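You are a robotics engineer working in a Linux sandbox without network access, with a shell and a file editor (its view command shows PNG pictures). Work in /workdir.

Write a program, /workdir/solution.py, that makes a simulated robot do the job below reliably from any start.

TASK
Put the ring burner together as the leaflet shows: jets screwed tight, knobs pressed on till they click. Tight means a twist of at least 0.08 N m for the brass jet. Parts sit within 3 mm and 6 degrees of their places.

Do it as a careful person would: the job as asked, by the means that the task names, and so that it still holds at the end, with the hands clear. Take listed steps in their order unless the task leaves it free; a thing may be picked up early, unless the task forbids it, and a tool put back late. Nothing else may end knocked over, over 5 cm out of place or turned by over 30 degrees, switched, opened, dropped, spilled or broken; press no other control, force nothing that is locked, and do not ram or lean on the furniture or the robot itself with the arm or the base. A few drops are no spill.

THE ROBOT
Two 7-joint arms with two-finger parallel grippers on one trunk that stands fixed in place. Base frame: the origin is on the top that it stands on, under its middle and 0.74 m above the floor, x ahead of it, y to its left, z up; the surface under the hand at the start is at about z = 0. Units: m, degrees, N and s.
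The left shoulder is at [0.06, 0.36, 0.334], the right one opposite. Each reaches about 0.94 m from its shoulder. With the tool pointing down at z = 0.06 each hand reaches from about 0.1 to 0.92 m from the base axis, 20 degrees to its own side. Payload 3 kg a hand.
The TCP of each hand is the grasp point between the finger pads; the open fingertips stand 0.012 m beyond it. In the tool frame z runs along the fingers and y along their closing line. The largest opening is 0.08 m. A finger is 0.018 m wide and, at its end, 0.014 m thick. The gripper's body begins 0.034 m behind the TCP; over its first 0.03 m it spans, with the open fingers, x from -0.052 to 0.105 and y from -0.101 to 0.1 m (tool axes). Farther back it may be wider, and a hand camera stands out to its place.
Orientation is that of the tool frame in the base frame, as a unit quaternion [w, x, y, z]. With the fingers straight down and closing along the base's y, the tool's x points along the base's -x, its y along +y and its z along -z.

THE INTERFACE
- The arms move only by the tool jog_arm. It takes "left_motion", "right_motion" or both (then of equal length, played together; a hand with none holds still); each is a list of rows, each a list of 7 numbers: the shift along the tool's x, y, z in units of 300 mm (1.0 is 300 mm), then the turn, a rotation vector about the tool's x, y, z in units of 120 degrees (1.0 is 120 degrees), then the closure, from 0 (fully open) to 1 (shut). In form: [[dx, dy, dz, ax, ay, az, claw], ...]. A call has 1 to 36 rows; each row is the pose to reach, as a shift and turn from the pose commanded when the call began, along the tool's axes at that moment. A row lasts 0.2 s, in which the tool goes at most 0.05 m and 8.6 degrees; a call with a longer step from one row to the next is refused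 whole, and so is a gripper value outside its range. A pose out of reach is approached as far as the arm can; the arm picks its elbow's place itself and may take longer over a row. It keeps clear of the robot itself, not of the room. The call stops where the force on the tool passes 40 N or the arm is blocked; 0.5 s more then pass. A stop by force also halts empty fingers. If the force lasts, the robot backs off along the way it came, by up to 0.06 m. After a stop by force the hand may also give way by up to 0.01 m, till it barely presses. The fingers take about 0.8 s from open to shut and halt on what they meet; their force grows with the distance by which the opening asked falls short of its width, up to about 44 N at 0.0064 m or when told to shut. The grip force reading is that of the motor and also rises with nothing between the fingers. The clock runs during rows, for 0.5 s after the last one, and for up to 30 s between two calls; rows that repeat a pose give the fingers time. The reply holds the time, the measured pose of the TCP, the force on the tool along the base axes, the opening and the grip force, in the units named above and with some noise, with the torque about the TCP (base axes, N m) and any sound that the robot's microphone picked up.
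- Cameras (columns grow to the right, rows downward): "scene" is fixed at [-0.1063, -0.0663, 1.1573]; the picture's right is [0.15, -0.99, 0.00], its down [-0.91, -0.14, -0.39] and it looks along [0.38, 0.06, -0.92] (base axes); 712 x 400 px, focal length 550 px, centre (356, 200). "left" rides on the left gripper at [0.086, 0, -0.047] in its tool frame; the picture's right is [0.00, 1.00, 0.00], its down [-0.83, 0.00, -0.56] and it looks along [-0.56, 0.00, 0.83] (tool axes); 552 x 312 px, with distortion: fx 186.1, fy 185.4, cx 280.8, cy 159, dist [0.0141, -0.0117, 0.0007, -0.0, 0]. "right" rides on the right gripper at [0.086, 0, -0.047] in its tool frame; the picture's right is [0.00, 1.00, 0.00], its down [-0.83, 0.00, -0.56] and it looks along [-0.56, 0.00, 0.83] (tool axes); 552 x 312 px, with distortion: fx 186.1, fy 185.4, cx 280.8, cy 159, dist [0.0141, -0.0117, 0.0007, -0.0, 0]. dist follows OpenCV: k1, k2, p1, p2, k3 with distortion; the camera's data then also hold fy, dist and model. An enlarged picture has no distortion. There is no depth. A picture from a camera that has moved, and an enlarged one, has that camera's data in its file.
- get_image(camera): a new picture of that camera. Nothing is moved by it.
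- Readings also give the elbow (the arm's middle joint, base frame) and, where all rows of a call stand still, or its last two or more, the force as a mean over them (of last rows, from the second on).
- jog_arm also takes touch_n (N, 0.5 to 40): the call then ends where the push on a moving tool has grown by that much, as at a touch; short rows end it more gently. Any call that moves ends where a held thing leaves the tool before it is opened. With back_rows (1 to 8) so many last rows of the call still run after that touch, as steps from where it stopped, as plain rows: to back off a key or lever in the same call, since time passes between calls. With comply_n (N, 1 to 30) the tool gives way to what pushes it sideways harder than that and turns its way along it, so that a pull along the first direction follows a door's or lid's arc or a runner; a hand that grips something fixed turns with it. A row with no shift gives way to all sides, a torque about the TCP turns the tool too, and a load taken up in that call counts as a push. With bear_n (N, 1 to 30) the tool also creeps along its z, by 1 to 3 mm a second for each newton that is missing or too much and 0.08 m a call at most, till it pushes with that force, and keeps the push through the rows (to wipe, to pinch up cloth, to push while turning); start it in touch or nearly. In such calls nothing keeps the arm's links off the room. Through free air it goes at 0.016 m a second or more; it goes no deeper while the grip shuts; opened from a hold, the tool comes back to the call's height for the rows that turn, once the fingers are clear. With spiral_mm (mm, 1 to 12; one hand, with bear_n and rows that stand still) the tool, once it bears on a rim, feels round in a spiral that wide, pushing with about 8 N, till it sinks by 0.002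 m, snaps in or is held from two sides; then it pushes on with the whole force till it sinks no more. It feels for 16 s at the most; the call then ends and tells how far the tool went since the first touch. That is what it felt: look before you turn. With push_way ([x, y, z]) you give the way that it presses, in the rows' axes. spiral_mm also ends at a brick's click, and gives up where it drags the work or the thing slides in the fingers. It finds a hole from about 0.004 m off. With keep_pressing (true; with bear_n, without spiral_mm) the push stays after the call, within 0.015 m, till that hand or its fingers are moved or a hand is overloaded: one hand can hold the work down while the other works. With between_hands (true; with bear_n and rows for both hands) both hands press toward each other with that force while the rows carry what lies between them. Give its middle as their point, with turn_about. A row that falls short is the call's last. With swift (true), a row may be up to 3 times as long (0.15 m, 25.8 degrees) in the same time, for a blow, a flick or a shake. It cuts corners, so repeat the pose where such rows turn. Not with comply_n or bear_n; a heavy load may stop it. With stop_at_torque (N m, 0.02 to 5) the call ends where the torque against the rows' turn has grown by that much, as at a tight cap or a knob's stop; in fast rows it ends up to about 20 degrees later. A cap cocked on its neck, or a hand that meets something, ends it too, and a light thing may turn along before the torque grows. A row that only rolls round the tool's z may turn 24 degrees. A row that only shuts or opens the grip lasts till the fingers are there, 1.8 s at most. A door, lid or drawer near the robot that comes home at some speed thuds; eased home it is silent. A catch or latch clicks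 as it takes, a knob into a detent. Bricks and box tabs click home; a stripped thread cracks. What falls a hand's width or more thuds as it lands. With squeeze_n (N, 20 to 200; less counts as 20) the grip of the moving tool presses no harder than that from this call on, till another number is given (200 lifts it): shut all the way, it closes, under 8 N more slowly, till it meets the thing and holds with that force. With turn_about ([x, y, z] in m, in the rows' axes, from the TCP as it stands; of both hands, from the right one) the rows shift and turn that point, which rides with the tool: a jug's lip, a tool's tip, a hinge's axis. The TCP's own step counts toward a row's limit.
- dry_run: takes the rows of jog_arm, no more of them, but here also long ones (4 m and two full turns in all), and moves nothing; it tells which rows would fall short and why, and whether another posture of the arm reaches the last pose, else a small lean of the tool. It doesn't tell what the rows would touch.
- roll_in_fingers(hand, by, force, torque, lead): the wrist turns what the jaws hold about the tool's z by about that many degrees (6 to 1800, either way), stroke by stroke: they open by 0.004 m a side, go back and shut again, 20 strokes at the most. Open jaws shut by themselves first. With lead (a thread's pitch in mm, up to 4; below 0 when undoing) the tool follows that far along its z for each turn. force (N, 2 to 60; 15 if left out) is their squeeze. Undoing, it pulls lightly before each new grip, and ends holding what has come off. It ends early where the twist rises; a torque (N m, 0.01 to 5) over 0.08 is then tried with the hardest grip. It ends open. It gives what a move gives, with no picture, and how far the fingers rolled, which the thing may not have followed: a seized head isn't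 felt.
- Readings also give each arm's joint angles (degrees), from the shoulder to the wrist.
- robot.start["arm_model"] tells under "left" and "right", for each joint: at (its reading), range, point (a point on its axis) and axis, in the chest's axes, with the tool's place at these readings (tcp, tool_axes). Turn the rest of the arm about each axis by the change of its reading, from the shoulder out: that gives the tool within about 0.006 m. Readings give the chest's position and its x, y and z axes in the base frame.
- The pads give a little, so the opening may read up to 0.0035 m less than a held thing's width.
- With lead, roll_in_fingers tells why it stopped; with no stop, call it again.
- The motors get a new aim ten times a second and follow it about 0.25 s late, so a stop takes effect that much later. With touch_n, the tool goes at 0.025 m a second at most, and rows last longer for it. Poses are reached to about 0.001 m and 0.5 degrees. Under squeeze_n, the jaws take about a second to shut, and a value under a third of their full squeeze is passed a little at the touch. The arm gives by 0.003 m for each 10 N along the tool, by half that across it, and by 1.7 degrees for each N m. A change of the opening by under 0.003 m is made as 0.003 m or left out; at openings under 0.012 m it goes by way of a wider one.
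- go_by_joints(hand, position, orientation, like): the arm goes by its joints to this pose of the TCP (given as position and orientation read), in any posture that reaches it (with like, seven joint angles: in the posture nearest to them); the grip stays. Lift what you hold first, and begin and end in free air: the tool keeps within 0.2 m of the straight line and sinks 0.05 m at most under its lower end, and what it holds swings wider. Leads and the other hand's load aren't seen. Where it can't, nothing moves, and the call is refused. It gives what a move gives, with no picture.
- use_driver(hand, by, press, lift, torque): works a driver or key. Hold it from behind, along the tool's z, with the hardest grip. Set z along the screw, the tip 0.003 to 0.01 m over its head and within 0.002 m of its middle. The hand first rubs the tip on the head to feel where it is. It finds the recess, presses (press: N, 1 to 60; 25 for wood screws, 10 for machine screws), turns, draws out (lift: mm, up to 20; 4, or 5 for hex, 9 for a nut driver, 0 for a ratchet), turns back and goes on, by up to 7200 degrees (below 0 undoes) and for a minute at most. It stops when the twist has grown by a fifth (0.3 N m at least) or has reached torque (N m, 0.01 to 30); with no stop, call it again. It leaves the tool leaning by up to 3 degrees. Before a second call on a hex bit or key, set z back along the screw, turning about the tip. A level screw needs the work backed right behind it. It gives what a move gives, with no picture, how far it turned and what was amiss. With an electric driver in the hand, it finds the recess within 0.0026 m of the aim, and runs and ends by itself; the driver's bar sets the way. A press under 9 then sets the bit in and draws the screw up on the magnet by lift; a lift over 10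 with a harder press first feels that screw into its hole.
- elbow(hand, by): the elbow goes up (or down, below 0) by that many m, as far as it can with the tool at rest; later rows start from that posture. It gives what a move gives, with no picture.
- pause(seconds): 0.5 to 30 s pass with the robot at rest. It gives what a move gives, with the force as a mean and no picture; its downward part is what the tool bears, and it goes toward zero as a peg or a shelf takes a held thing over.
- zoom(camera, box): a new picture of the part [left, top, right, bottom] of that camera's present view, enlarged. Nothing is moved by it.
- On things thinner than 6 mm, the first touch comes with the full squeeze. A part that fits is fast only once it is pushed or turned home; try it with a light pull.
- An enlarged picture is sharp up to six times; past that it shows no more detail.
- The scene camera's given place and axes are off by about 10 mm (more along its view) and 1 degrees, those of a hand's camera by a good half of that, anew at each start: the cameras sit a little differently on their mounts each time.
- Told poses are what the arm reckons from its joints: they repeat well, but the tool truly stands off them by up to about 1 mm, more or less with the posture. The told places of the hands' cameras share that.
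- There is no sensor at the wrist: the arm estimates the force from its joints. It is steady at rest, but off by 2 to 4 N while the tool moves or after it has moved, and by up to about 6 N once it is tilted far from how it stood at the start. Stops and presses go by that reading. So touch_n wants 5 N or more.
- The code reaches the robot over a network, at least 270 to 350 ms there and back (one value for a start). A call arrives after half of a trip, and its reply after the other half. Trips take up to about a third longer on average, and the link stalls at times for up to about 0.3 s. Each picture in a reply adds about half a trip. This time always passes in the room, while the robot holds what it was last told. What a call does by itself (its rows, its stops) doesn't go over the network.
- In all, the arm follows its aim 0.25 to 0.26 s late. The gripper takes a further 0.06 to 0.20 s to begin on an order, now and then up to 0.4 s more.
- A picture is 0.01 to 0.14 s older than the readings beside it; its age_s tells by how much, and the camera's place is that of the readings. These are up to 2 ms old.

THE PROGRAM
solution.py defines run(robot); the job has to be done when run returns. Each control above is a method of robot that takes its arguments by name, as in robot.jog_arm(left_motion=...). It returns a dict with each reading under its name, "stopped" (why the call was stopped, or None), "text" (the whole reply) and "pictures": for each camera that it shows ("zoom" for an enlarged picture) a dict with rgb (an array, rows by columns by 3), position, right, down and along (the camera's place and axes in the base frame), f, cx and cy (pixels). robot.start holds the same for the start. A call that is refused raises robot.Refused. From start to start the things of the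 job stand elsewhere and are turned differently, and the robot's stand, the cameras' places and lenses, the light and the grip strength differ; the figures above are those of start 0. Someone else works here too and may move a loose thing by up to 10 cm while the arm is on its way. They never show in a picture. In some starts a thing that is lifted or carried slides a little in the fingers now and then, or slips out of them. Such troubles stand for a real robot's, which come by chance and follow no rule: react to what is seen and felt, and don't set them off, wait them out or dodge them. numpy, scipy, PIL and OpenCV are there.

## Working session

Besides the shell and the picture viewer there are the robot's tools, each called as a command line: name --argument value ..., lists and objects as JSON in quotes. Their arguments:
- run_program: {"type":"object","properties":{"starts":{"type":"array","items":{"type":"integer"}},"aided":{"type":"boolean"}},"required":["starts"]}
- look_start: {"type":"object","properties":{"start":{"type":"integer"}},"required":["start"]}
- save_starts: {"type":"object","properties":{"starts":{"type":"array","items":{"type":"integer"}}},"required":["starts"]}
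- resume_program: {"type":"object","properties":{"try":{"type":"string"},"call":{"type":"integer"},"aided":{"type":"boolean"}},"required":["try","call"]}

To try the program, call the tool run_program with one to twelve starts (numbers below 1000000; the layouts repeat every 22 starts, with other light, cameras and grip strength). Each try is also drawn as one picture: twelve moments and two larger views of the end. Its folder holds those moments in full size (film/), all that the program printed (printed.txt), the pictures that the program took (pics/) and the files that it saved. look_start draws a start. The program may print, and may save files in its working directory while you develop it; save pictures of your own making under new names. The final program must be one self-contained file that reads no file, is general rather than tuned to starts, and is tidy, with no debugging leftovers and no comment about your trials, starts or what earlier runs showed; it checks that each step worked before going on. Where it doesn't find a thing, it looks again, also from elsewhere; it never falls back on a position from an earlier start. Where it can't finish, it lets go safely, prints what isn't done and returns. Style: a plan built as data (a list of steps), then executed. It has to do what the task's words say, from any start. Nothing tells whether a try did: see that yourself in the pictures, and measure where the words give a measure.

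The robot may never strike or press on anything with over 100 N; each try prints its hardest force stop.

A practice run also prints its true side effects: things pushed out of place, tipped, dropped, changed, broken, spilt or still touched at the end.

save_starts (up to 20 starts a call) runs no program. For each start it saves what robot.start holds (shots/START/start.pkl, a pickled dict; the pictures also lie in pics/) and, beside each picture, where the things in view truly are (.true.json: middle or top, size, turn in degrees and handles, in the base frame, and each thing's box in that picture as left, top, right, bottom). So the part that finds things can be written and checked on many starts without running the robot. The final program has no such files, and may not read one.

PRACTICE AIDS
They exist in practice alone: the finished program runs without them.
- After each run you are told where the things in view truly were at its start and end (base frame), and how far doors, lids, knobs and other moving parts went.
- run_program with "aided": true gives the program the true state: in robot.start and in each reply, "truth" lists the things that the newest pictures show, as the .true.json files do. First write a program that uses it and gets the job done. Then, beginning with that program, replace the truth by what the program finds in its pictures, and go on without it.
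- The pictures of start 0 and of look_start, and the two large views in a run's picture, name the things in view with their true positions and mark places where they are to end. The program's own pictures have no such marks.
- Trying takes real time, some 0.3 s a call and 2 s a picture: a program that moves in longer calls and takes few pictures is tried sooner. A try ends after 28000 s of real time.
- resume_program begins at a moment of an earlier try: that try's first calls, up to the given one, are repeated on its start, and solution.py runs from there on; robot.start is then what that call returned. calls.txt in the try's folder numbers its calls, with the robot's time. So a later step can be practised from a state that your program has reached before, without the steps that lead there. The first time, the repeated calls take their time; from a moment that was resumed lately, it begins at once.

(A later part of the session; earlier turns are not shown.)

```bash
cd /workdir; cat src/e_arm.py src/j_plan.py
```

```text
# ---------------------------------------------------------------- one arm

FULL_GAP = 80 * MM
SIDEWAYS_GIVE = 0.15 * MM       # for each newton
PICTURE_SIZE, PICTURE_CENTRE, PICTURE_FOCUS = np.array([552, 312]), np.array([280.8, 159]), 186


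class Setback(Exception):
    """A step did not come out as planned."""


class Shortfall(Setback):
    """A move ended short of its goal."""


class Cramp(Setback):
    """No grip has room enough."""


class Loss(Setback):
    """A part is nowhere to be seen."""


class Refusal(Shortfall):
    """The robot refused a call and did not move."""


def hindrance(reply):
    """What kept a move from its end, or None."""
    if reply["stopped"]:
        return reply["stopped"].split(" (the")[0]
    return "out of reach" if "out of reach" in reply["text"] else None


class Arm:
    """T is the tool's measured pose, aim its commanded one, and held_at a held part's pose in the tool's frame."""

    def __init__(self, robot, name):
        self.robot, self.name = robot, name
        self.links = Linkage(robot.start["arm_model"][name], robot.start["chest position"])
        self.mount = np.eye(4)
        self.held = self.held_at = self.held_width = None
        self.read(robot.start)
        self.closure = float(np.clip(1 - self.gap / FULL_GAP, 0, 1))

    def read(self, reply):
        w, *xyz = reply[f"{self.name}_orientation"]
        self.T = self.aim = pose(reply[f"{self.name}_position"], Rotation.from_quat([*xyz, w]).as_matrix())
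        self.q = np.radians(reply[f"{self.name}_joint angles"]) * self.links.signs
        self.gap = reply[f"{self.name}_finger_gap"]
        self.force = np.array(reply[f"{self.name}_contact_force"])

    def call(self, control, goal=None, **arguments):
        """Runs a control that should end at the goal, and watches over the held part."""
        gap = self.gap
        try:
            reply = getattr(self.robot, control)(**arguments)
        except self.robot.Refused as refusal:
            raise Refusal(f"{control} was refused: {refusal}") from None
        self.read(reply)
        if goal is not None and not hindrance(reply) and close(self.T, goal, 1.6, 1.2):
            self.aim = goal
        if self.held and (heard := reply["text"].partition("heard:")[2].split("\n")[0]):
            self.held.clicked = "snap" in heard or "click" in heard or (self.held.clicked and "pop" not in heard)
        if self.held and ("left the tool" in (reply["stopped"] or "") or self.gap < gap - 6 * MM):
            lost, self.held = self.held, None
            raise Setback(f"the {lost.kind.name} slipped out of the fingers")
        return reply

    def require(self, goal, reply):
        if hindrance(reply) or not close(self.T, goal, 15, 8):
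            raise Shortfall(f"the {self.name} arm did not arrive ({hindrance(reply) or 'it ended elsewhere'})")

    def motion(self, path):
        steps = [np.eye(4) if T is self.aim else inverse(self.aim) @ T for T in path]
        return {f"{self.name}_motion": [
            [*map(float, step[:3, 3] / 0.3), *map(float, np.degrees(spin_vector(step[:3, :3])) / 120), self.closure]
            for step in steps]}

    def jog(self, path, **options):
        return self.call("jog_arm", None if "bear_n" in options else path[-1], **self.motion(path), **options)

    def can_reach(self, goal):
        return "fall short" not in self.robot.dry_run(**self.motion(between(self.aim, goal)))["text"]

    def glide(self, goal, step=30 * MM, step_degrees=5.0, **options):
        """Moves along the straight way to the goal, easing in and out."""
        distance, degrees = apart(self.aim, goal)
        count = int(np.ceil(1.5 * max(distance / step, degrees / step_degrees, 0.1)))
        path = blend(self.aim, goal, (1 - np.cos(np.pi * np.arange(1, count + 1) / count)) / 2)
        for first in range(0, count, 36):
            self.require(path[first:first + 36][-1], self.jog(path[first:first + 36], **options))

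    def close_in(self, goal, step):
        """Glides to a goal near things; by feel with a part in the fingers, where it may have moved."""
        if self.held:
            self.glide(goal, 7 * MM, touch_n=12)
        else:
            self.glide(goal, step)

    def creep(self, goal, step=5 * MM):
        """Moves slowly to the goal and stops at a touch; tells whether it got there."""
        self.jog(between(self.aim, goal, step, 2)[:36], touch_n=10)
        return apart(self.T, goal)[0] < 3 * MM

    def trim(self, goal):
        """Makes up for the sag under a load."""
        for _ in range(2):
            if not close(self.T, goal, 0.9, 0.5):
                self.jog(blend(self.aim, goal @ inverse(self.T) @ self.aim, [0.8]))

    def bear(self, force, seconds, aside=0, **options):
        """Pushes down with that force for so long, with the aim shifted aside."""
        return self.jog([shifted(self.aim, aside)] * min(36, int(seconds / 0.2) + 1), bear_n=force,
                        push_way=(-Z @ self.aim[:3, :3]).tolist(), **options)

    def swing(self, q, halvings=3):
        """Moves straight in the joints' space into the posture q, in legs that keep the tool near a straight line."""
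        poses = self.links.tool(np.linspace(self.q, q, 9))
        goal, way = poses[-1], poses[:, :3, 3]
        bulge = np.linalg.norm(way - np.linspace(way[0], way[-1], 9), axis=1).max()
        if bulge < 0.17 and way[:, 2].min() > way[[0, -1], 2].min() - 0.035 or not halvings:
            *xyz, w = map(float, Rotation.from_matrix(goal[:3, :3]).as_quat())
            try:
                return self.require(goal, self.call(
                    "go_by_joints", goal, hand=self.name, position=goal[:3, 3].tolist(), orientation=[w, *xyz],
                    like=np.degrees(q * self.links.signs).tolist()))
            except Refusal:
                if not halvings:
                    return self.glide(goal)
        for stop in (self.q + q) / 2, q:
            self.swing(stop, halvings - 1)

    def set_gap(self, gap):
        self.closure = float(np.clip(1 - gap / FULL_GAP, 0, 1))
        self.jog([self.aim])

    def pixels(self, points, T=None):
        """Where the points lie in the hand camera's whole picture with the tool at T."""
        seen = apply(inverse((self.T if T is None else T) @ CAMERA @ self.mount), points)
        return PICTURE_CENTRE + PICTURE_FOCUS * seen[..., :2] / np.maximum(seen[..., 2:], 10 * MM)

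    def look(self, points, border):
        """An enlarged picture that takes in the points and a border around them."""
        around = np.reshape(points, (-1, 1, 3)) + border * np.vstack([np.eye(3), -np.eye(3)])
        pixels = np.clip(self.pixels(around.reshape(-1, 3)), 0, PICTURE_SIZE)
        half = PICTURE_SIZE / 2 * max(1 / 6, *np.ptp(pixels, axis=0) / PICTURE_SIZE)
        middle = np.clip((pixels.min(0) + pixels.max(0)) / 2, half, PICTURE_SIZE - half)
        box = [int(round(edge)) for edge in (*middle - half, *middle + half)]
        return View(self.robot.zoom(camera=self.name, box=box)["pictures"]["zoom"], self)
# ---------------------------------------------------------------- the plan (lengths in mm, angles in degrees)

ALL_ROUND = tuple(range(0, 360, 15))
ANY_LEAN = [lean for lean in range(-175, 181, 5) if abs(lean) <= 120 or lean % 15 == 0]
# A family of grips: the width between the pads, how far over the part's foot the fingertips may end, how far the tool
# may lean off the part's axis, the turns about that axis at which it may come, how far off the axis, its own turns,
# its openings (the room that an open finger leaves, and how far the closing fingers sweep the part along), and how
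# far the part may be tilted.
Grip = namedtuple("Grip", "width tips leans approaches asides skews openings steepest",
                  defaults=((0,), ALL_ROUND, ((0, 0),), (0,), ((5, 0), (2.5, 0)), 180))
# A way of setting a part down: how many degrees off the aimed tilt it may be let go, and the grips that take it for that.
Regrip = namedtuple("Regrip", "play grips")


def leaning(width, tips, approaches=ALL_ROUND):
    return tuple(Grip(width, tips, leans, approaches) for leans in ((0,), (-15, 15), (-30, 30)))


@dataclass(frozen=True, eq=False)
class Kind:
    name: str
    shape: Shape
    colour: str
    grips: tuple                        # those in which it can be seated, the better ones first
    regrips: dict                       # the ways of setting it down, by their tilts
    entry: float                        # the height over its seat at which it begins to meet its mates
    turns: tuple = ALL_ROUND            # the turns about its axis at which it sits right
    stop: float = 0                     # the height over its seat below which the hand can't follow it
    slack: float = 7                    # how far the fingers open to let it go there
    sway: float = ANY_SWAY              # how far it may tilt on the way
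    spine: tuple = ()                   # the heights at which a round part has its full width
    reversible: bool = False
    attitudes: tuple = round_attitudes(90)


def small(name, shape, colour, grips, **others):
    """A kind of round part that fits between the fingers and may lie any way."""
    usual, length = grips[0], 2 * shape.middle[2] / MM
    sweep = (FULL_GAP / MM - usual.width) / 2 - 2.5
    leaned = usual._replace(leans=ANY_LEAN)
    swept = leaned._replace(openings=[(2.5, share * sweep) for share in (-0.5, 0.5, -1, 1)])
    shallow = Grip(usual.width, [tip for tip in max(usual.tips) + np.arange(-6, 7, 3) if tip > 0],
                   range(-40, 41, 5), asides=[(x, 0) for x in range(-6, 7, 3)],
                   openings=[(2.5, share * sweep) for share in (0, -0.5, 0.5, -1, 1)], steepest=50)
    skewed = Grip(usual.width, (*usual.tips, min(usual.tips) - 6, max(usual.tips) + 6), (-90, 90),
                  skews=(-45, -30, -15, 15, 30, 45), openings=((9, 0),))
    endwise = Grip(length, (length / 2 - 9,), (-90, 90), skews=(75, 90, 105), openings=((7, 0),))
    regrips = {UPRIGHT: Regrip(26, (leaned, shallow, swept)), LYING: Regrip(26, (leaned, skewed, endwise, swept))}
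    spine = tuple(z for z in range(int(length) + 1) if shape.distance(np.array([usual.width / 2 - 1.6, 0, z]) * MM) < 0.3 * MM)
    return Kind(name, shape, colour, grips, regrips, spine=spine, **others)


def ring(name, shape, colour, **others):
    """A kind of large, heavy ring, which is taken across its band and kept level."""
    grips = (Grip(45, (5,), asides=((0, -68), (0, 68))),)
    return Kind(name, shape, colour, grips, {UPRIGHT: Regrip(26, grips)}, slack=3.5, sway=8,
                attitudes=RING_ATTITUDES, **others)


SUPPORT_GRIPS = (*leaning(10, (66,), (180,)), Grip(10, (66,), (0, -15, 15), (0,)),
                 Grip(10, (74,), (35, 45), (180,), ((25, 0), (35, 0))))
BY_FACES = Grip(10, (66, 45, 20), ANY_LEAN, (0, 180))
BY_EDGES = Grip(21, (42, 30), (-65, -55, -45, 45, 55, 65), (90, 270), ((-4, 0), (4, 0)))
ACROSS_LEG = Grip(21, (45, 30, 10, 0), range(-135, 136, 15), (90, 270))
ACROSS_ARM = Grip(15, (75,), (-90, 90), (90,), ((0, 35), (0, 44)), (-90, 90))
ASKEW = ACROSS_LEG._replace(leans=(-90, 90), skews=(-40, -20, 20, 40), openings=((14, 0),))
SUPPORT_REGRIPS = {UPRIGHT: Regrip(3, (BY_FACES, BY_EDGES)), LYING: Regrip(26, (BY_FACES, ACROSS_LEG, ACROSS_ARM, ASKEW))}
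KINDS = {kind.name: kind for kind in [
    ring("flame ring", FLAME_RING, "brass", entry=6, stop=2),
    small("flame cap", CAP, "brass", (Grip(56, (5.5,)),), entry=5, stop=1.5, slack=3),
    small("collar", COLLAR, "copper", leaning(43.6, (2, 7, 11)), entry=60, stop=17, reversible=True),
    small("knob", KNOB, "red", leaning(33.5, (2, 6, 10)), entry=12),
    small("jet", JET, "brass", (Grip(17, (2,)),), entry=8.5),
    ring("burner ring", BURNER_RING, "grey", entry=7.5, turns=(0, 180)),
    small("tube", TUBE, "grey", leaning(36, (30, 18, 8)), entry=32, attitudes=round_attitudes(94.5)),
    small("cup", CUP, "grey", leaning(56, (2, 7, 10)), entry=7.5),
    Kind("pan support", SUPPORT, "black", SUPPORT_GRIPS, SUPPORT_REGRIPS, entry=27, turns=(0,),
         attitudes=SUPPORT_ATTITUDES)]}

# A step fastens a part of a kind on its seat in the frame, where it rests on the parts of the steps named as mates.
Step = namedtuple("Step", "name kind seat mates fasten")


def build_plan():
    studs = dict(zip(("middle", "right", "left"), STUDS))
    rows = [(f"{side} jet", "jet", mm(*at, 28), (), Job.screw) for side, at in studs.items()]
    rows += [(f"{side} tube", "tube", mm(*at, 20), (), Job.set_in) for side, at in studs.items()]
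    rows += [(f"{side} collar", "collar", mm(*at, 23), (f"{side} tube",), Job.slip_over) for side, at in studs.items()]
    rows += [("cup", "cup", mm(z=75.4), ("middle tube",), Job.set_in),
             ("burner ring", "burner ring", mm(z=75.4), ("right tube", "left tube"), Job.set_in),
             ("flame ring", "flame ring", mm(z=87.4), ("burner ring",), Job.set_in),
             ("flame cap", "flame cap", mm(z=87.7), ("cup",), Job.set_in)]
    rows += [(f"pan support {number}", "pan support", at @ mm(z=35), (), Job.set_in)
             for number, at in enumerate(SOCKETS, 1)]
    rows += [(f"{side} knob", "knob", mm(*at, 36), (), Job.press) for side, at in zip(("right", "left"), STEMS)]
    return [Step(name, KINDS[kind], seat, mates, fasten) for name, kind, seat, mates, fasten in rows]


def run(robot):
    plan = build_plan()
    job = Job(robot, plan)
    try:
        for step in plan:
            job.carry_out(step)
    except Setback as setback:
        print(f"Stopped: {setback}.")
    job.withdraw()
    undone = [step.name for step in plan if step.name not in job.done]
    print(f"Not done: {', '.join(undone)}." if undone else "The burner is put together.")
```

```bash
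cd /workdir; cat src/h_moves.py
```

```text
# ---------------------------------------------------------------- choosing grips and ways

HOVER = 55 * MM
# Places on the table, in the board's axes.
TABLE = np.stack(np.meshgrid(np.arange(-0.34, 0.33, CELL), np.arange(-0.7, 0.71, CELL), 0), -1).reshape(-1, 3)
UPRIGHT, LYING = 0, 90
# The room in mm that the fingers and the rest of the hand need. Less is asked of a move the further it has come.
Margins = namedtuple("Margins", "fingers palm")
PICK_PLANNED, PICK_SEEN = Margins(0.7, 3), Margins(0, 1.5)
SEAT_PLANNED, SEAT_HELD, SEAT_SEEN = Margins(-1.2, 4.5), Margins(-1.8, 2.5), Margins(-2.5, 1.5)
# What a move costs more each time that it went wrong or that the arm fell short in it, and when it is given up.
WENT_WRONG, FELL_SHORT, GIVEN_UP = 6, 25, 45
# The tool comes to the hover pose in the posture q and goes on to the final pose with its fingers at the gap.
# The part, so wide between the pads, has the pose held_at in the tool's frame.
Move = namedtuple("Move", "cost arm q hover final gap width held_at")


def eased(margins, by):
    return Margins(margins.fingers - by / 2, margins.palm - by)


def nudged(move, final):
    """The move with a slightly different final pose, or None where that is far from its own."""
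    if close(final, move.final, 8, 6):
        return move._replace(final=final, hover=shifted(final, move.hover[:3, 3] - move.final[:3, 3]))
    return None


def varied(options, count):
    """So many of the first moves, leaving out those that are much like an earlier one."""
    given = []
    for move in options:
        if not any(move.arm is other.arm and np.abs(move.q - other.q).max() < 0.6 for other in given):
            given.append(move)
            yield move
            if len(given) == count:
                return


def grip_poses(grip):
    """Tool poses in a part's frame, the same once the closing fingers have turned the part into line, and their costs."""
    found = []
    for tip, lean, degrees, aside, skew in itertools.product(*grip[1:6]):
        height, lined_up = tip + 6 * abs(np.cos(np.radians(lean))) + 9 * abs(np.sin(np.radians(lean))), 90 * round(skew / 90)
        T = mm(R=turn(Z, degrees)) @ mm(*aside, height, turn(Y, 180 + lean)) @ mm(z=-6)
        found.append((T @ mm(R=turn(Z, skew)), T @ mm(R=turn(Z, lined_up)),
                      abs(lean) / 15 + 1.5 * grip.tips.index(tip) + abs(skew - lined_up) / 5))
    return map(np.array, zip(*found))


def hand_costs(poses, gap, bodies, own=(), margins=PICK_PLANNED):
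    """What it costs that the hand comes near things at these poses; infinite where it touches them or its own part."""
    fingers, costs = finger_points(gap), np.zeros(len(poses))
    tips = fingers[:, 2] > 7 * MM
    for points, needed, ample in [(fingers[tips], margins.fingers, 0.7), (PALM.skin(10 * MM), margins.palm, 15),
                                  (fingers[~tips], margins.fingers, 5)]:
        for chunk in np.array_split(np.flatnonzero(np.isfinite(costs)), len(poses) // 200 + 1):
            if len(chunk):
                placed = apply(poses[chunk], points)
                room = np.minimum(clearance(placed, bodies), placed[..., 2].min(1)) / MM
                free = np.minimum(room, clearance(placed, own) / MM) > needed
                costs[chunk] += np.where(free, 3 * np.maximum(1 - room / ample, 0), np.inf)
    return costs


def hover_poses(finals, backs, gap, bodies, margins):
    """For each final pose the first of the poses so far back from which the hand gets there, and which have one."""
    palm, fingers = PALM.skin(10 * MM), finger_points(gap)
    needed = np.repeat((margins.palm, margins.fingers), (len(palm), len(fingers))) * MM - 0.5 * MM
    hovers, found = finals.copy(), np.zeros(len(finals), bool)
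    for back in backs:
        free = ~found
        for share in 1, 0.33, 0.67, 0.5, 0.83, 0.17:
            hands = apply(shifted(finals, share * back)[free], np.vstack([palm, fingers]))
            free[free] = clearance(hands, bodies, needed) > 0
        hovers[free], found = shifted(finals, back)[free], found | free
    return hovers, found


def moves(room, arms, finals, ways_in, costs, gap, width, holds):
    """Moves to the cheaper final poses from the hover poses that ways_in gives for them, the best first."""
    order = np.argsort(costs)[:min(720, np.isfinite(costs).sum())]
    holds, found = np.broadcast_to(holds, finals.shape), {arm: [] for arm in arms}
    for first in range(0, len(order), 72):
        wanting = [arm for arm in arms if len(found[arm]) < 6]
        if not wanting:
            break
        hovers, free = ways_in(finals[order[first:first + 72]])
        hovers, chosen = hovers[free], order[first:first + 72][free]
        for arm in wanting if free.any() else ():
            q, strains = room.postures(arm, finals[chosen])
            q, good = room.follow(arm, q, hovers)
            places = hovers[:, :3, 3]
            rises, outward = np.maximum(TRAVEL_HEIGHT - places[:, 2:], 0), unit((places - arm.links.shoulder) * (1, 1, 0))
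            good &= np.isfinite(strains) & np.any(
                [room.follow(arm, q, shifted(hovers, rises * (Z + lean * outward)))[1] for lean in (0, 0.7)], axis=0)
            for index, hover, posture, strain in zip(chosen[good], hovers[good], q[good], strains[good]):
                way, blame = np.abs(posture - arm.q).max(), room.blame(arm, finals[index])
                cost = costs[index] + strain + min(2.0, 3 * way) + 0.15 * way + blame
                if blame < GIVEN_UP:
                    found[arm].append(Move(cost, arm, posture, hover, finals[index], gap, width, holds[index]))
    return sorted(itertools.chain(*found.values()), key=lambda move: move.cost)


def from_above(height, gap, bodies, margins):
    return lambda finals: hover_poses(finals, [height * MM * Z], gap, bodies, margins)


def slightness(kind, holds):
    """What it costs that the pads reach only a little over the line along which a round part is widest."""
    if not kind.spine:
        return 0.0
    x, _, z = np.moveaxis(apply(holds, np.outer(kind.spine, Z) * MM), -1, 0) / MM
    depth = np.minimum(9 - np.abs(x), 12 - z).max(1)
    return np.where(depth > 2.5, 1.5 * np.maximum(5 - depth, 0), np.inf)


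def picks(room, kind, T, grip, bodies, price=lambda held_at: 0.0):
    """Moves that bring the open fingers round a part at T; the price of a hold says how well it serves later."""
    poses, lined_up, costs = grip_poses(grip)
    margins = eased(PICK_PLANNED, room.daring)
    centred = T @ poses
    possible = (centred[:, 2, 2] < -0.3) & (np.abs(centred[:, 2, 1]) < (0.45 if abs(T[2, 2]) > 0.7 else 0.15))
    possible &= angle(T[:3, 2], Z) <= grip.steepest
    costs = costs[possible] + 4 * np.abs(centred[possible, 2, 1])
    lifts = np.array([0, 1.5, 3, 4.5][:2 if T[2, 2] > 0.99 else 4])
    centred, lined_up = (np.vstack([shifted(T @ column[possible], lift * MM * Z) for lift in lifts])
                         for column in (poses, lined_up))
    holds = np.linalg.inv(lined_up) @ T
    costs = (costs + lifts[:, None]).ravel() + slightness(kind, holds)
    costs[np.isfinite(costs)] += [price(held_at) for held_at in holds[np.isfinite(costs)]]
    centred, holds, costs = (column[np.isfinite(costs)] for column in (centred, holds, costs))
    for rank, (margin, sweep) in enumerate(grip.openings if len(costs) else ()):
        finals, gap = centred @ mm(y=sweep), (grip.width + 2 * (margin + abs(sweep))) * MM
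        total = costs + 2 * rank + hand_costs(finals, gap, bodies, [(kind.shape, T)], margins)
        live = np.isfinite(total)
        total[live] += np.where(room.allows(finals[live]), 0, np.inf)
        if sweep and (live := np.isfinite(total)).any():
            climb = headroom(kind.shape, finals[live] @ holds[live], bodies) - headroom(kind.shape, T, bodies)
            total[live] += np.where(np.abs(climb) > MM, np.inf,
                                    hand_costs(finals[live], grip.width * MM, bodies, margins=margins))

        def ways_in(finals):
            backs = deque([-finals[:, :3, 2], Z, unit(Z * 2 + finals[:, :3, 2] * (1, 1, 0))])
            backs.rotate(-len(room.shunned))
            return hover_poses(finals, [HOVER * back for back in backs], gap, bodies + [(kind.shape, T)], margins)

        yield from moves(room, room.arms, finals, ways_in, total, gap, grip.width * MM, holds)


def seating_costs(kind, finals, gap, bodies, margins):
    return hand_costs(shifted(finals, kind.stop * MM * Z), gap, bodies, margins=margins)


def seatings(room, arm, kind, held_at, width, seat, bodies, margins=SEAT_PLANNED):
    """Moves that put a held part on its seat."""
    if angle(held_at[:3, 2], -Z) > max(abs(lean) for grip in kind.grips for lean in grip.leans) + 5:
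        return []
    finals = np.array([seat @ mm(R=turn(Z, degrees)) @ inverse(held_at) for degrees in kind.turns])
    gap = width + kind.slack * MM
    return moves(room, [arm], finals, from_above(kind.entry + 22, gap, bodies, margins),
                 seating_costs(kind, finals, gap, bodies, margins), gap, width, held_at)


def righting(kind, held_at, aim):
    """The tool's tilt that sets a held part down nearest to the aimed tilt, and how far it stays off it."""
    hand = np.vstack([finger_corners(0), PALM.creases[0]])
    tilts = np.arange(-70, 71)
    ups = np.c_[np.sin(np.radians(tilts)), np.zeros(len(tilts)), -np.cos(np.radians(tilts))]
    needed = np.where(hand[:, 2] > 0, 0.8 * MM, 6 * MM)
    drops = (ups @ apply(held_at, kind.shape.creases[0][::5]).T).min(1) - (ups @ hand.T - needed).min(1)
    misses = np.abs(np.degrees(np.arccos(np.clip(ups @ held_at[:3, 2], -1, 1))) - aim)
    misses = np.where(drops > 0, 200 + 10 * drops / MM, misses)
    best = np.argmin(misses + np.abs(tilts) / 10)
    return tilts[best], misses[best]


def free_spots(room, shape, near, bodies):
    """Level places on the board or the table with room around them, spread out, the nearest first."""
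    places = apply(room.board, TABLE[np.abs(TABLE[:, 1]) < 0.61])[:, :2]
    spots = floors(places[(places[:, 0] > 0.17) & (places[:, 0] < 0.51) & (np.abs(places[:, 1]) < 0.66)], bodies)
    spots = spots[spots[:, 2] < BOARD_TOP + 2 * MM]
    ring = circle(shape.radius + 10 * MM, 0, 10 * MM)[0]
    under = clearance((spots[:, None] + ring - 2 * MM * Z)[..., None, :], [(BOARD, room.board)]) < 0
    level = under.all(1) | (spots[:, 2] < 2 * MM) & ~under.any(1)
    around = np.vstack([circle(radius * shape.radius, z * MM, 10 * MM)[0] for z in (15, 60) for radius in (0.1, 0.5, 1)])
    others = [body for body in bodies if body[0] is not BOARD]
    chosen = []
    for spot in sorted(spots[level & (clearance(spots[:, None] + around, others) > 22 * MM)],
                       key=lambda spot: np.linalg.norm(spot - near)):
        if len(chosen) < 14 and all(np.linalg.norm(spot - other) > 35 * MM + 5 * MM * len(chosen) for other in chosen):
            chosen.append(spot)
    return chosen


def set_downs(room, arm, kind, held_at, width, tilt, spot, bodies):
    """Moves that put a held part down on the spot, with the tool at that tilt."""
    finals = np.array([resting(kind.shape, pointing_down(yaw, tilt) @ held_at[:3, :3], spot) @ inverse(held_at)
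                       for yaw in range(0, 360, 20)])
    gap = width + 12 * MM
    finals = shifted(finals, max(spot[2] + MM - apply(finals[0], finger_points(gap))[:, 2].min(), 0) * Z)
    return moves(room, [arm], finals, from_above(30, gap, bodies, PICK_PLANNED), hand_costs(finals, gap, bodies),
                 gap, width, held_at)


def come_to_rest(kind, T, aim):
    """The pose that a part takes when it is let go at T, close to the aimed tilt."""
    R = swing(T[:3, 2], Z if aim == UPRIGHT else T[:3, 2] * (1, 1, 0)) @ T[:3, :3]
    ground = np.r_[apply(T, kind.shape.middle)[:2], apply(T, kind.shape.creases[0])[:, 2].min()]
    return turned_right(kind, resting(kind.shape, R, ground), [], [])


class Planner:
    """Chooses how a part gets to its seat: straight from where it lies, or by way of setting it down anew."""

    def __init__(self, room, kind, seat, bodies):
        self.room, self.kind, self.seat, self.bodies = room, kind, seat, bodies + room.barred
        self.seating_costs, self.onward_costs = {}, {}

    def can_come(self, move):
        """Whether the empty hand gets to the move."""
        return Passage(self.room, move.arm, self.bodies, move.gap).route(Room.parked(move.arm), move.q) is not None

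    def can_carry(self, q, move):
        """Whether the loaded hand gets from the posture q to the move."""
        passage = Passage(self.room, move.arm, self.bodies, move.width, self.kind, move.held_at)
        return passage.route(passage.raised(q), move.q) is not None

    def seating(self, arm, q, held_at, width, margins=SEAT_PLANNED):
        """The best move that takes the held part from the posture q to its seat, or None."""
        options = seatings(self.room, arm, self.kind, held_at, width, self.seat, self.bodies, margins)
        return next((move for move in options[:2] + options[2::3][:3] if self.can_carry(q, move)), None)

    def seating_cost(self, move):
        axes = move.held_at[:3, 2:].round(3).ravel(), move.held_at[:3, 0].round(1) * (self.kind.turns != ALL_ROUND)
        key = (move.arm, *np.concatenate(axes))
        if key not in self.seating_costs:
            options = seatings(self.room, move.arm, self.kind, move.held_at, move.width, self.seat, self.bodies)
            self.seating_costs[key] = options[0].cost if options else np.inf
        return self.seating_costs[key]

    def direct(self, T):
        """The best move that takes the part at T in a hold in which it can be seated, or None."""
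        best = None
        for rank, grip in enumerate(self.kind.grips):
            bound = best.cost - 1 if best else np.inf
            if bound < 6 + 3 * rank:
                break
            options = [move._replace(cost=move.cost + 2 * rank + self.seating_cost(move) / 2)
                       for move in itertools.islice(picks(self.room, self.kind, T, grip, self.bodies), 40)]
            options = sorted((move for move in options if move.cost < bound), key=lambda move: move.cost)
            best = next((move for move in varied(options, 4)
                         if self.can_come(move) and self.seating(move.arm, move.q, move.held_at, move.width)), best)
        return best

    def righting_picks(self, T, aim):
        """Moves that take the part at T in a hold in which it can be set down at the aimed tilt."""

        def price(held_at):
            miss = righting(self.kind, held_at, aim)[1] / self.kind.regrips[aim].play
            return 5 * miss if miss < 0.85 else np.inf

        for grip in self.kind.regrips[aim].grips:
            yield from varied(picks(self.room, self.kind, T, grip, self.bodies, price), 4)

    @cached_property
    def spots(self):
        return free_spots(self.room, self.kind.shape, self.seat[:3, 3], self.bodies)

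    def onward_cost(self, move, aim):
        """What it costs to take the part on from where the move sets it down at the aimed tilt."""
        T = come_to_rest(self.kind, move.final @ move.held_at, aim)
        key = tuple(T[:3, 2:].round(2).ravel())
        if key not in self.onward_costs:
            onward = self.direct(T) if aim == UPRIGHT else self.indirect(T, [UPRIGHT])
            self.onward_costs[key] = onward.cost if onward else np.inf
        return self.onward_costs[key]

    def put_down(self, arm, q, held_at, width, aim, anyhow=False, content=np.inf):
        """The best move from the posture q that sets the part down at the aimed tilt in a handy place, or anyhow.

        The search ends at the first place from which taking the part on costs less than content."""
        tilt, miss = righting(self.kind, held_at, aim)
        if miss >= self.kind.regrips[aim].play and not anyhow:
            return None
        options = [move._replace(cost=move.cost + 0.2 * rank + 2 * choice) for rank, spot in enumerate(self.spots)
                   for choice, move in enumerate(varied(
                       set_downs(self.room, arm, self.kind, held_at, width, tilt, spot, self.bodies), 2))]
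        priced = ((0 if anyhow else self.onward_cost(move, aim), move) for move in sorted(options, key=lambda move: move.cost))
        found = []
        for onward, move in itertools.islice((pair for pair in priced if np.isfinite(pair[0])), 6):
            if self.can_carry(q, move):
                found.append(move._replace(cost=move.cost + onward))
                if onward < content:
                    break
        return min(found, key=lambda move: move.cost, default=None)

    def parking(self, arm, anyhow):
        """The best move that sets the arm's part down, upright if its hold allows that, and the aimed tilt."""
        aims = [aim for aim, regrip in self.kind.regrips.items() if righting(self.kind, arm.held_at, aim)[1] < regrip.play]
        for aim, forced in [(aim, False) for aim in aims[:1]] + anyhow * [(min(aims, default=UPRIGHT), True)]:
            if move := self.put_down(arm, arm.q, arm.held_at, arm.held_width, aim, forced, 16 if aim == UPRIGHT else 28):
                return move, aim
        return None, None

    def indirect(self, T, aims=(UPRIGHT, LYING)):
        """The best move that takes the part at T so that it can be set down in a handier way, or None."""
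        for aim in filter(self.kind.regrips.get, aims if T[2, 2] < 0.85 else [UPRIGHT]):
            for move in self.righting_picks(T, aim):
                if self.can_come(move) and self.put_down(move.arm, move.q, move.held_at, move.width, aim):
                    return move._replace(cost=move.cost + 10 + aim)
        return None
```

```bash
cd /workdir; cat src/f_room.py; cat hook.py mk.py dev.py plan.sh; python dev.py; wc -l solution.py
```

```text
# ---------------------------------------------------------------- keeping clear

FAR = 40 * MM
TRAVEL_HEIGHT = 0.17
ANY_SWAY = 90
# The left arm's posture out of the way, with its shoulder turned to leave room in front, and an easy one.
PARKED, EASY = (-12, -16, 78, 128, 16, 56, 0), np.radians([0, 0, 0, 130, 0, 50, 0])
# Joint moves that leave a downward tool's orientation about as it is.
LEVEL_MOVES = np.array([(1, 0, 0, 0, 0, 0, 1), (0, 1, 0, -1, 0, 0, 0), (0, 0, 0, 1, 0, -1, 0)])
WALL = Shape([block(705, 900, -1500, 1500, 0, 1500), block(640, 900, 480, 1500, 70, 260)], step=100)
UNSEEN = Shape([Prism([[(520, 0), (680, 280), (800, 280), (800, 0)]], (-700, 700), ON_EDGE)], step=100)
POLE = Shape([block(-100, 92, -28, 28, 60, 128), Lathe([(0, 0), (48, 0), (48, 110), (42, 110), (42, 950), (0, 950)])],
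             step=30)
FOOT = Shape([Prism([[(74, -40), (74, 40), (25, 97), (-20, 97), (-155, 75), (-155, -75), (-20, -97), (25, -97)]],
                    (0, 18)), Lathe([(0, 0), (70, 0), (58, 100), (56, 200), (0, 200)])], step=20)

# The robot keeps its arms out of this space around the pole, and its hands out of this one around each foot.
TRUNK = Shape([Lathe([(0, 0), (60, 0), (60, 950), (0, 950)])], step=30)
BARRED = Shape([Lathe([(0, 0), (101, 0), (101, 150), (88, 175), (88, 200), (0, 200)])], step=20)


def clearance(points, bodies, radii=0.0):
    """The least distance, up to FAR, from each set of points or balls to the placed shapes."""
    sets = points.reshape(-1, *points.shape[-2:])
    radii, gaps = np.broadcast_to(radii, sets.shape[1]), np.full(len(sets), FAR)
    axes = np.ascontiguousarray(sets.transpose(2, 0, 1))
    low, high = axes.min(2), axes.max(2)
    for shape, T in bodies:
        middle = apply(T, shape.middle)[:, None]
        reach = (np.abs(T[:3, :3]) @ shape.half + radii.max() + FAR)[:, None]
        rows = np.flatnonzero(((low < middle + reach) & (high > middle - reach)).all(0))
        if len(rows):
            row, point = np.nonzero((np.abs(axes[:, rows] - middle[..., None]) < reach[..., None]).all(0))
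            np.minimum.at(gaps, rows[row], shape.distance(apply(inverse(T), sets[rows[row], point])) - radii[point])
    return gaps.reshape(points.shape[:-2])


def finger_points(gap):
    return np.vstack([apply(T, FINGER.skin(3.5 * MM)) for T in finger_places(gap)])


def finger_corners(gap):
    return np.array(list(itertools.product((-9 * MM, 9 * MM), (-gap / 2, gap / 2), (12 * MM,))))


@dataclass(eq=False)
class Thing:
    """A part; it has no pose while it is held or lost."""
    kind: object
    T: np.ndarray
    fitted: bool = False
    clicked: bool = False


class Room:
    """The two arms among everything that they must not hit.

    Shunned are the moves that went wrong; daring is by how many mm less room will do for a grip in a tight place."""

    def __init__(self, robot):
        self.arms = [Arm(robot, "left"), Arm(robot, "right")]
        self.fixtures = [(WALL, np.eye(4)), (POLE, np.eye(4))]
        self.fixtures += [(FOOT, pose(arm.links.shoulder * (1, 1, 0))) for arm in self.arms]
        self.barred = [(BARRED, T) for _, T in self.fixtures[2:]]
        self.board = self.frame = None
        self.holders, self.things = [], []
        self.shunned, self.daring = [], 0

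    def other(self, arm):
        return self.arms[arm is self.arms[0]]

    def blame(self, arm, final):
        """How much speaks against a move of the arm to that pose, from like ones that went wrong."""
        return sum(weight for move, weight in self.shunned if move.arm is arm and close(move.final, final, 25, 20))

    def allows(self, poses):
        """Whether the robot lets a hand go to each of these poses; what juts out from the palm needs more room."""
        palm = PALM.skin(10 * MM)
        return clearance(apply(poses, palm), self.barred, np.where(np.abs(palm[:, 0]) > 40 * MM, 7, 3) * MM) > 0

    def bodies(self, *left_out):
        if self.frame is None:
            return self.fixtures + [(UNSEEN, np.eye(4))]
        return (self.fixtures + [(LEAFLET, self.board), (BOARD, self.board)] + [(FRAME, self.frame)][FRAME in left_out:]
                + [(HOLDER, T) for T in self.holders]
                + [(thing.kind.shape, thing.T) for thing in self.things if thing.T is not None and thing not in left_out])

    @staticmethod
    def parked(arm):
        return np.radians(PARKED) * np.where(np.arange(7) % 2, 1, arm.links.side)

    def is_parked(self, arm):
        return close(arm.T, arm.links.tool(self.parked(arm)), 30, 15)

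    def arm_clearance(self, arm, q, beside=None):
        """How far the links keep from the room, from each other and from the other arm in the posture beside."""
        balls = arm.links.balls(q)
        moving = BALL_LINK >= 1
        links = moving & ~HAND_BALLS
        other = self.other(arm)
        if beside is None:
            beside = other.q if self.is_parked(other) else self.parked(other)
        across = np.linalg.norm(balls[:, moving, None] - other.links.balls(beside), axis=-1)
        across -= BALL_RADIUS[moving, None] + BALL_RADIUS + BALL_MARGIN
        return np.min([arm.links.own_clearance(balls), across.min((1, 2)),
                       clearance(balls[:, links], self.bodies() + [(TRUNK, np.eye(4))], BALL_RADIUS[links]),
                       (balls[:, links, 2] - BALL_RADIUS[links]).min(1) - 20 * MM], axis=0)

    def postures(self, arm, targets):
        """The easiest posture for each target and its cost, which is infinite where there is none."""
        q, reached = arm.links.postures(targets)
        play, stretch = arm.links.play(q), np.maximum(1.5 - q[..., 3], 0)
        twist = np.abs(q[..., [2, 4]]).sum(2) + 0.2 * np.abs(q[..., 6] - (arm.links.low[6] + arm.links.high[6]) / 2)
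        ease = np.where(reached & (play > 4) & (stretch < 0.7), twist + 8 * stretch + 3 * np.maximum(1 - play / 20, 0), np.inf)
        ranks, costs = ease.argsort(1).argsort(1), np.full(ease.shape, np.inf)
        for first, last in (0, 1), (1, 5), (5, 24):
            tried = (ranks >= first) & (ranks < last) & (ease < costs.min(1, keepdims=True))
            if tried.any():
                room = self.arm_clearance(arm, q[tried])
                costs[tried] = np.where(room > 8 * MM, ease[tried] + 3 * (1 - room / FAR), np.inf)
        return q[np.arange(len(q)), costs.argmin(1)], costs.min(1)

    def follow(self, arm, q, targets):
        """The postures near q that reach the targets, and which of them do so with room to spare."""
        q, reached = arm.links.follow(q, targets)
        return q, reached & (arm.links.play(q) > 4) & (self.arm_clearance(arm, q) > 8 * MM)

    def passage(self, arm):
        load = (arm.held.kind, arm.held_at) if arm.held else ()
        return Passage(self, arm, self.bodies() + self.barred, arm.gap, *load, beside=self.other(arm).q)

    def rise(self, arm):
        """Takes the hand up to travelling height, by feel where no way is known to be clear."""
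        q = self.passage(arm).raised(arm.q)
        if q is None:
            arm.creep(shifted(arm.T, 60 * MM * Z))
        elif q is not arm.q:
            with suppress(Shortfall):
                arm.glide(arm.links.tool(q))

    def cross(self, arm, q):
        """Takes the raised arm over everything and down into the posture q."""
        passage = self.passage(arm)
        stops = passage.route(arm.q, q)
        if stops is None:
            legs = passage.route(arm.q, self.parked(arm)), passage.route(self.parked(arm), q)
            if None in legs:
                raise Setback(f"the {arm.name} arm finds no clear way")
            stops = legs[0] + legs[1]
        for stop in stops:
            arm.swing(stop)
        if stops[-1] is not q:
            arm.close_in(arm.links.tool(q), 20 * MM)

    def travel(self, arm, q, gap=None):
        """Takes the arm to the posture q, with the other one out of the way; empty fingers go to the gap."""
        other = self.other(arm)
        if not self.is_parked(other):
            self.rise(other)
            self.cross(other, self.parked(other))
        regrip = gap is not None and abs(gap - arm.gap) > 2 * MM
        if np.abs(q - arm.q).max() < 0.35 and not regrip:
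            if self.passage(arm).straight(arm.q, arm.links.tool(q)) is not None:
                return arm.close_in(arm.links.tool(q), 15 * MM)
        self.rise(arm)
        if regrip:
            arm.set_gap(gap)
        self.cross(arm, q)

    def station(self, arm, eye, points):
        """Brings the hand camera to the eye point, turned so that it sees the points past the fingers."""
        turns = [pointing_down(yaw, tilt) for yaw in range(0, 360, 15) for tilt in (-35, -25, -15, 0, 15, 30)]
        poses = np.array([pose(eye - R @ CAMERA[:3, 3], R) for R in turns])
        spread = np.array([np.abs((arm.pixels(points, T) - (280, 120)) / (260, 120)).max() for T in poses])
        poses, spread = poses[np.argsort(spread)[:48]], np.sort(spread)[:48]
        q, costs = self.postures(arm, poses)
        costs += 6 * spread
        costs[clearance(apply(poses, self.passage(arm).points), self.bodies()) < 20 * MM] = np.inf
        if not np.isfinite(costs.min()):
            raise Setback(f"the {arm.name} camera can't get there")
        self.travel(arm, q[costs.argmin()], FULL_GAP)


class Passage:
    """Ways for one arm past the bodies, with its fingers at the gap and maybe a part of some kind between them."""

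    def __init__(self, room, arm, bodies, gap, kind=None, held_at=None, beside=None):
        self.room, self.arm, self.links, self.bodies, self.beside = room, arm, arm.links, bodies, beside
        load = [apply(held_at, kind.shape.skin()[::2])] if kind else []
        self.points = np.vstack([PALM.skin(10 * MM), finger_points(gap)[::2], *load])
        self.sway = kind.sway if kind else ANY_SWAY

    def leeway(self, q, thin=1):
        """For each posture how far the links and the hand keep from things, and the hand from the table."""
        hand = apply(self.links.tool(q), self.points[::thin])
        return np.c_[self.room.arm_clearance(self.arm, q, self.beside), clearance(hand, self.bodies),
                     hand[..., 2].min(1) - TRAVEL_HEIGHT + 45 * MM]

    def tilts(self, q):
        return np.degrees(np.arccos(np.clip(-self.links.tool(q)[:, 2, 2], -1, 1)))

    def straight(self, q, goal):
        """The posture in which a straight move from q to the goal ends, or None where that way isn't clear."""
        postures = self.links.trace(q, between(self.links.tool(q), goal, 15 * MM))
        if postures is None or self.links.play(postures).min() < min(2, self.links.play(q) - 2):
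            return None
        leeway = self.leeway(postures)[:, :2]
        return postures[-1] if np.all(leeway > np.minimum(leeway[0], 8 * MM) - 3 * MM) else None

    def raised(self, q):
        """The posture at or near travelling height that a straight move from q leads to, or None."""
        T = self.links.tool(q)
        outward = unit((T[:3, 3] - self.links.shoulder) * (1, 1, 0))
        for less, lean in itertools.product((0, 40 * MM), (0, 0.3, -0.3, 0.7)):
            rise = TRAVEL_HEIGHT - less - apply(T, self.points)[:, 2].min()
            end = q if rise < 5 * MM else self.straight(q, shifted(T, rise * (Z + lean * outward)))
            if end is not None:
                return end
        return None

    def route(self, start, end):
        """Postures to swing through from the posture start to over the posture end, or None."""
        end = self.raised(end)
        if start is None or end is None:
            return None
        ends = np.array([start, end])
        spare, steepest = self.leeway(ends, 3), self.tilts(ends).max() + self.sway

        def free(q):
            needed = (spare - 3 * MM + 15 * MM * np.abs(q[:, None] - ends).max(2, keepdims=True)).min(1)
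            return ((self.leeway(q, 3) > np.minimum(needed, 20 * MM)).all(1) & (self.tilts(q) < steepest)
                    & (self.links.play(q) > 1))

        def linked(a, b):
            return bool(free(np.linspace(a, b, int(np.degrees(np.abs(b - a).max()) / 4) + 3)[1:-1]).all())

        return [end] if linked(start, end) else detour(start, end, free, linked, len(self.room.shunned))


def detour(start, end, free, linked, seed):
    """A short chain of linked postures from start (left out) to end, sought among free ones drawn by chance."""
    chance, count = np.random.default_rng(seed), 500
    stops = start + (end - start) * (chance.uniform(-0.1, 1.1, (count, 1)) + chance.normal(0, 0.2, (count, 7))).clip(0, 1)
    stops[:, 1:6] += chance.uniform(-0.2, 1.2, (count, 1)).clip(0, 1) * (EASY - stops)[:, 1:6]
    stops += chance.normal(0, 0.2, (count, len(LEVEL_MOVES))) @ LEVEL_MOVES
    stops = np.vstack([start, end, stops[free(stops)][:150]])
    lengths = 0.5 + cdist(stops, stops)
    lengths[0, 1] = lengths[1, 0] = np.inf
    tried = set()
    while len(tried) < 400:
        before = dijkstra(lengths, indices=0, return_predecessors=True)[1]
        chain = [1]
        while chain[0] > 0:
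            chain.insert(0, before[chain[0]])
        if chain[0] < 0:
            return None
        for a, b in sorted(zip(chain, chain[1:]), key=min):
            if (a, b) not in tried and not linked(stops[a], stops[b]):
                lengths[a, b] = lengths[b, a] = np.inf
                lengths[max(a, b)] *= 1.05
            tried.add((a, b))
            if np.isinf(lengths[a, b]):
                break
        else:
            return list(stops[chain[1:-1]]) + [end]
    return None
# ---- dev hook (not part of the final program)
import base64, pickle, time, traceback, zlib
DEV = pickle.loads(zlib.decompress(base64.b85decode(DEVDATA)))
NAMES={'mixing tube':'tube','copper air collar':'collar','burner ring':'burner ring','centre burner cup':'cup','brass flame ring':'flame ring','brass flame cap':'flame cap','pan support':'pan support','brass jet':'jet'}
class D: n=0; t=0; truth=[]; views=[]; depth=0; f=open('log.txt','w'); job=None; cpu=time.process_time()
def log(*a): print(f'{D.n:4d} {D.t:6.1f} '+' '*D.depth+' '.join(map(str,a)),file=D.f,flush=True)
def f3(v): return '('+' '.join(f'{x*1000:.1f}' for x in v)+')'
def fT(T): return 'None' if T is None else f3(T[:3,3])+f' t{angle(T[:3,2],Z):.1f}'
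class Spy:
    def __init__(s,r): s.r=r; s.start=r.start; s.Refused=r.Refused
    def __getattr__(s,name):
        def call(**k):
            D.n+=1
            try: rep=getattr(s.r,name)(**k)
            except s.Refused as e: log('REFUSED',name,e,np.round(k.get('like',0)).astype(int).tolist()); raise
            D.t=rep.get('time',D.t)
            if rep.get('truth'): D.truth=rep['truth']
            if name not in('zoom','dry_run'):
                h=k.get('hand') or ('left' if 'left_motion' in k else 'right')
                opt={a:(np.round(b,2).tolist() if a=='push_way' else b) for a,b in k.items() if a not in('left_motion','right_motion','hand','position','orientation','like')}
                w,*xyz=rep[h+'_orientation']; R=Rotation.from_quat([*xyz,w]).as_matrix()
                extra=[l for l in rep['text'].split('\n') if not any(l.startswith(p) for p in("head pan","left joints","right joints",'left_','right_','time','chest','truth'))]
                log('.',name[:4],h[0],len(k.get(h+'_motion',[])) or '',opt or '',f3(rep[h+'_position']),f't{angle(R[:,2],-Z):.0f}','F',np.round(rep[h+'_contact_force']).astype(int).tolist(),f"g{rep[h+'_finger_gap']*1000:.1f}",'q'+','.join(str(round(x)) for x in rep[h+'_joint angles'])+f" off{np.abs(np.subtract(rep[h+'_joint angles'],k['like'])).max():.0f}" if name=='go_by_joints' else '',rep['stopped'] or '',' '.join(extra)[:400])
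            return rep
        return call
def versus(kind,T):
    tt=[x for x in D.truth if isinstance(x,dict) and NAMES.get(x['name'])==kind.name]
    if T is None or not tt: return ''
    m=apply(T,kind.shape.middle); b=min(tt,key=lambda x:np.linalg.norm(m-x['centre']))
    return f"err {f3(m-b['centre'])} true tilt {b['tilt']}" if np.linalg.norm(m-b['centre'])<0.04 else 'no truth near'
def note(tag,arm,kind,T):
    D.views.append(dict(n=D.n,tag=tag,hand=arm.name,T=arm.T,q=arm.q,gap=arm.gap,mount=arm.mount,kind=kind.name,pose=T,frame=D.job.room.frame,board=D.job.room.board,held=arm.held and (arm.held.kind.name,arm.held_at),
        things=[(t.kind.name,t.T,t.fitted) for t in D.job.room.things],holders=list(D.job.room.holders),oq=D.job.room.other(arm).q,truth=D.truth))
    pickle.dump(D.views,open('views.pkl','wb'))
def trace(cls,name,after=None):
    raw=cls.__dict__[name]; fn=getattr(cls,name)
    def w(*a,**k):
        log('>',name,*[x.name for x in a if isinstance(x,Step)]); D.depth+=1; r=None; t=time.process_time()
        try: r=fn(*a,**k); return r
        except Setback as e: log('! '+str(e)); raise
        finally:
            D.depth-=1
            if after:
                try: after(r,*a[1:])
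                except Exception as e: log('hook',repr(e))
            if time.process_time()-t>8: log('< cpu',name,round(time.process_time()-t))
    setattr(cls,name,w)
def a_spot(r,arm,th): log('= spot',fT(th.T),versus(th.kind,th.T)); note('spot',arm,th.kind,th.T)
def a_held(r,arm): T=arm.T@arm.held_at; log('= held',f3(arm.held_at[:3,3]),np.degrees(arm.held_at[:3,2]).round(1),versus(arm.held.kind,T)); note('held',arm,arm.held.kind,T)
def a_seat(r,arm,step): log('= seat off',f3(r[:3,3]-(D.job.room.frame@step.seat)[:3,3])); note('seat',arm,step.kind,r)
def a_check(r,arm,step,th): log('= check',th.T is not None and f3(th.T[:3,3]-(D.job.room.frame@step.seat)[:3,3]),fT(th.T),versus(th.kind,th.T)); note('check',arm,th.kind,th.T)
def a_plan(r,*a): log('= plan',*((r[0].arm.name,f'cost {r[0].cost:.1f} final',f3(r[0].final[:3,3]),f'tilt {np.degrees(np.arcsin(r[0].final[2,0])):.0f} gap {r[0].gap*1000:.0f}','q',np.degrees(r[0].q).round().astype(int).tolist()) if r and r[0] else ['none']))
for n,a in dict(take_stock=None,spot=a_spot,measure_held=a_held,measure_seat=a_seat,grasp=None,let_go=None,set_down=None,bring=None,lower=None,check=a_check,fit_part=None).items(): trace(Job,n,a)
trace(Job,'taking',a_plan)
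trace(Job,'follow_frame',lambda r,v: log('= frame moved',r,fT(D.job.room.frame)))
_agree=agreement
def agreement(shape,T,views,*a,**k):
    r=_agree(shape,T,views,*a,**k)
    if shape is FRAME and a: log(f'= frame share {r[0]:.2f}/{r[1]:.0f}')
    return r
real_run=run
def run(robot):
    t0=time.time(); key=tuple(np.round(robot.start['left_position'],3))+tuple(np.round(robot.start['right_position'],3)); c=DEV.get(key); spy=Spy(robot); init=Job.__init__; carry=Job.carry_out
    def new_init(s,*a):
        init(s,*a); D.job=s
        if c and CACHE:
            for arm in s.room.arms: arm.mount=c['mount'][arm.name]
            s.room.board=s.room.frame=c['frame']
            for name,Ts in c['found'].items():
                for T in Ts:
                    s.room.things.append(Thing(KINDS[name],T))
                    if name=='pan support': s.room.holders.append(resting(HOLDER,swing(T[:3,2],Z)@T[:3,:3],np.r_[T[:2,3],BOARD_TOP]))
    def new_carry(s,step):
        if c and c['s'] in ONLY and not any(w in step.name for w in ONLY[c['s']]): return
        if time.time()-t0>LIMIT: raise Setback('dev time limit')
        try: carry(s,step)
        except Setback as e:
            if not GO_ON: raise
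            print('GIVEN UP',step.name,e)
    Job.__init__=new_init; Job.carry_out=new_carry
    try: real_run(spy)
    except Exception: print(traceback.format_exc()[-900:]); log(traceback.format_exc())
    print(f'real {time.time()-t0:.0f} cpu {time.process_time()-D.cpu:.0f} sim {D.t:.0f} calls {D.n}')
"""python mk.py 'python settings' : builds solution.py with the dev hook"""
import sys,pickle,zlib,base64,numpy as np,dev,os
dev.load(globals(),'a')
if not os.path.exists('data/keys.pkl'):
    K={}
    for s in range(22):
        st=pickle.load(open(f'data/survey{s}.pkl','rb'))['start']; K[s]=tuple(np.round(st['left_position'],3))+tuple(np.round(st['right_position'],3))
    pickle.dump(K,open('data/keys.pkl','wb'))
K=pickle.load(open('data/keys.pkl','rb')); assert len(set(K.values()))==22; C={}
for s in range(22):
    m={h:pickle.load(open(f'data/mount{s}{h}.pkl','rb')) for h in('left','right')}
    C[K[s]]=dict(s=s,mount={h:m[h][0] for h in m},frame=blend(m['left'][1],m['right'][1],[.5])[0],found=pickle.load(open(f'data/found{s}.pkl','rb')))
s=dev.source()+f"\n\nDEVDATA={base64.b85encode(zlib.compress(pickle.dumps(C)))!r}\nCACHE=True; GO_ON=True; ONLY={{}}; LIMIT=3000\n"+open('hook.py').read()+'\n'+'\n'.join(sys.argv[1:])+'\n'
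compile(s,'solution.py','exec'); open('solution.py','w').write(s); print('built',len(s))
"""dev helpers: load modules into one namespace; python dev.py [extra files] builds solution.py"""
import glob,pickle,sys,time,json,os
def source(upto='z'):
    return '\n\n'.join(open(f).read().rstrip('\n')+'\n' for f in sorted(glob.glob('/workdir/src/*.py')) if f.split('/')[-1][0]<=upto)
def load(g,upto='z'):
    for f in sorted(glob.glob(os.environ.get('SRC','/workdir/src')+'/*.py')):
        if f.split('/')[-1][0]<=upto: exec(compile(open(f).read(),f,'exec'),g)
    g['np'].set_printoptions(precision=4,suppress=True,linewidth=200)
def montage(out,ims,cols):
    import numpy as np,cv2
    H=max(i.shape[0] for i in ims);W=max(i.shape[1] for i in ims)
    M=np.zeros(((len(ims)+cols-1)//cols*H,cols*W,3),np.uint8)
    for k,i in enumerate(ims): M[k//cols*H:k//cols*H+i.shape[0],k%cols*W:k%cols*W+i.shape[1]]=i
    cv2.imwrite(out,M[:,:,::-1])
if __name__=='__main__':
    s=source()+''.join('\n\n'+open(f).read() for f in sys.argv[1:])
    compile(s,'solution.py','exec'); open('/workdir/solution.py','w').write(s); print(len(s.splitlines()),'lines')
#!/bin/bash
# plan.sh "starts a" "starts b"
export OMP_NUM_THREADS=1 OPENBLAS_NUM_THREADS=1
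timeout ${T:-570} python tmp/t16.py $1 > tmp/o1 2>&1 &
timeout ${T:-570} python tmp/t16.py $2 > tmp/o2 2>&1; wait
cat tmp/o1 tmp/o2 | sed 's/ R[23]//g'
2300 lines
2300 solution.py
```

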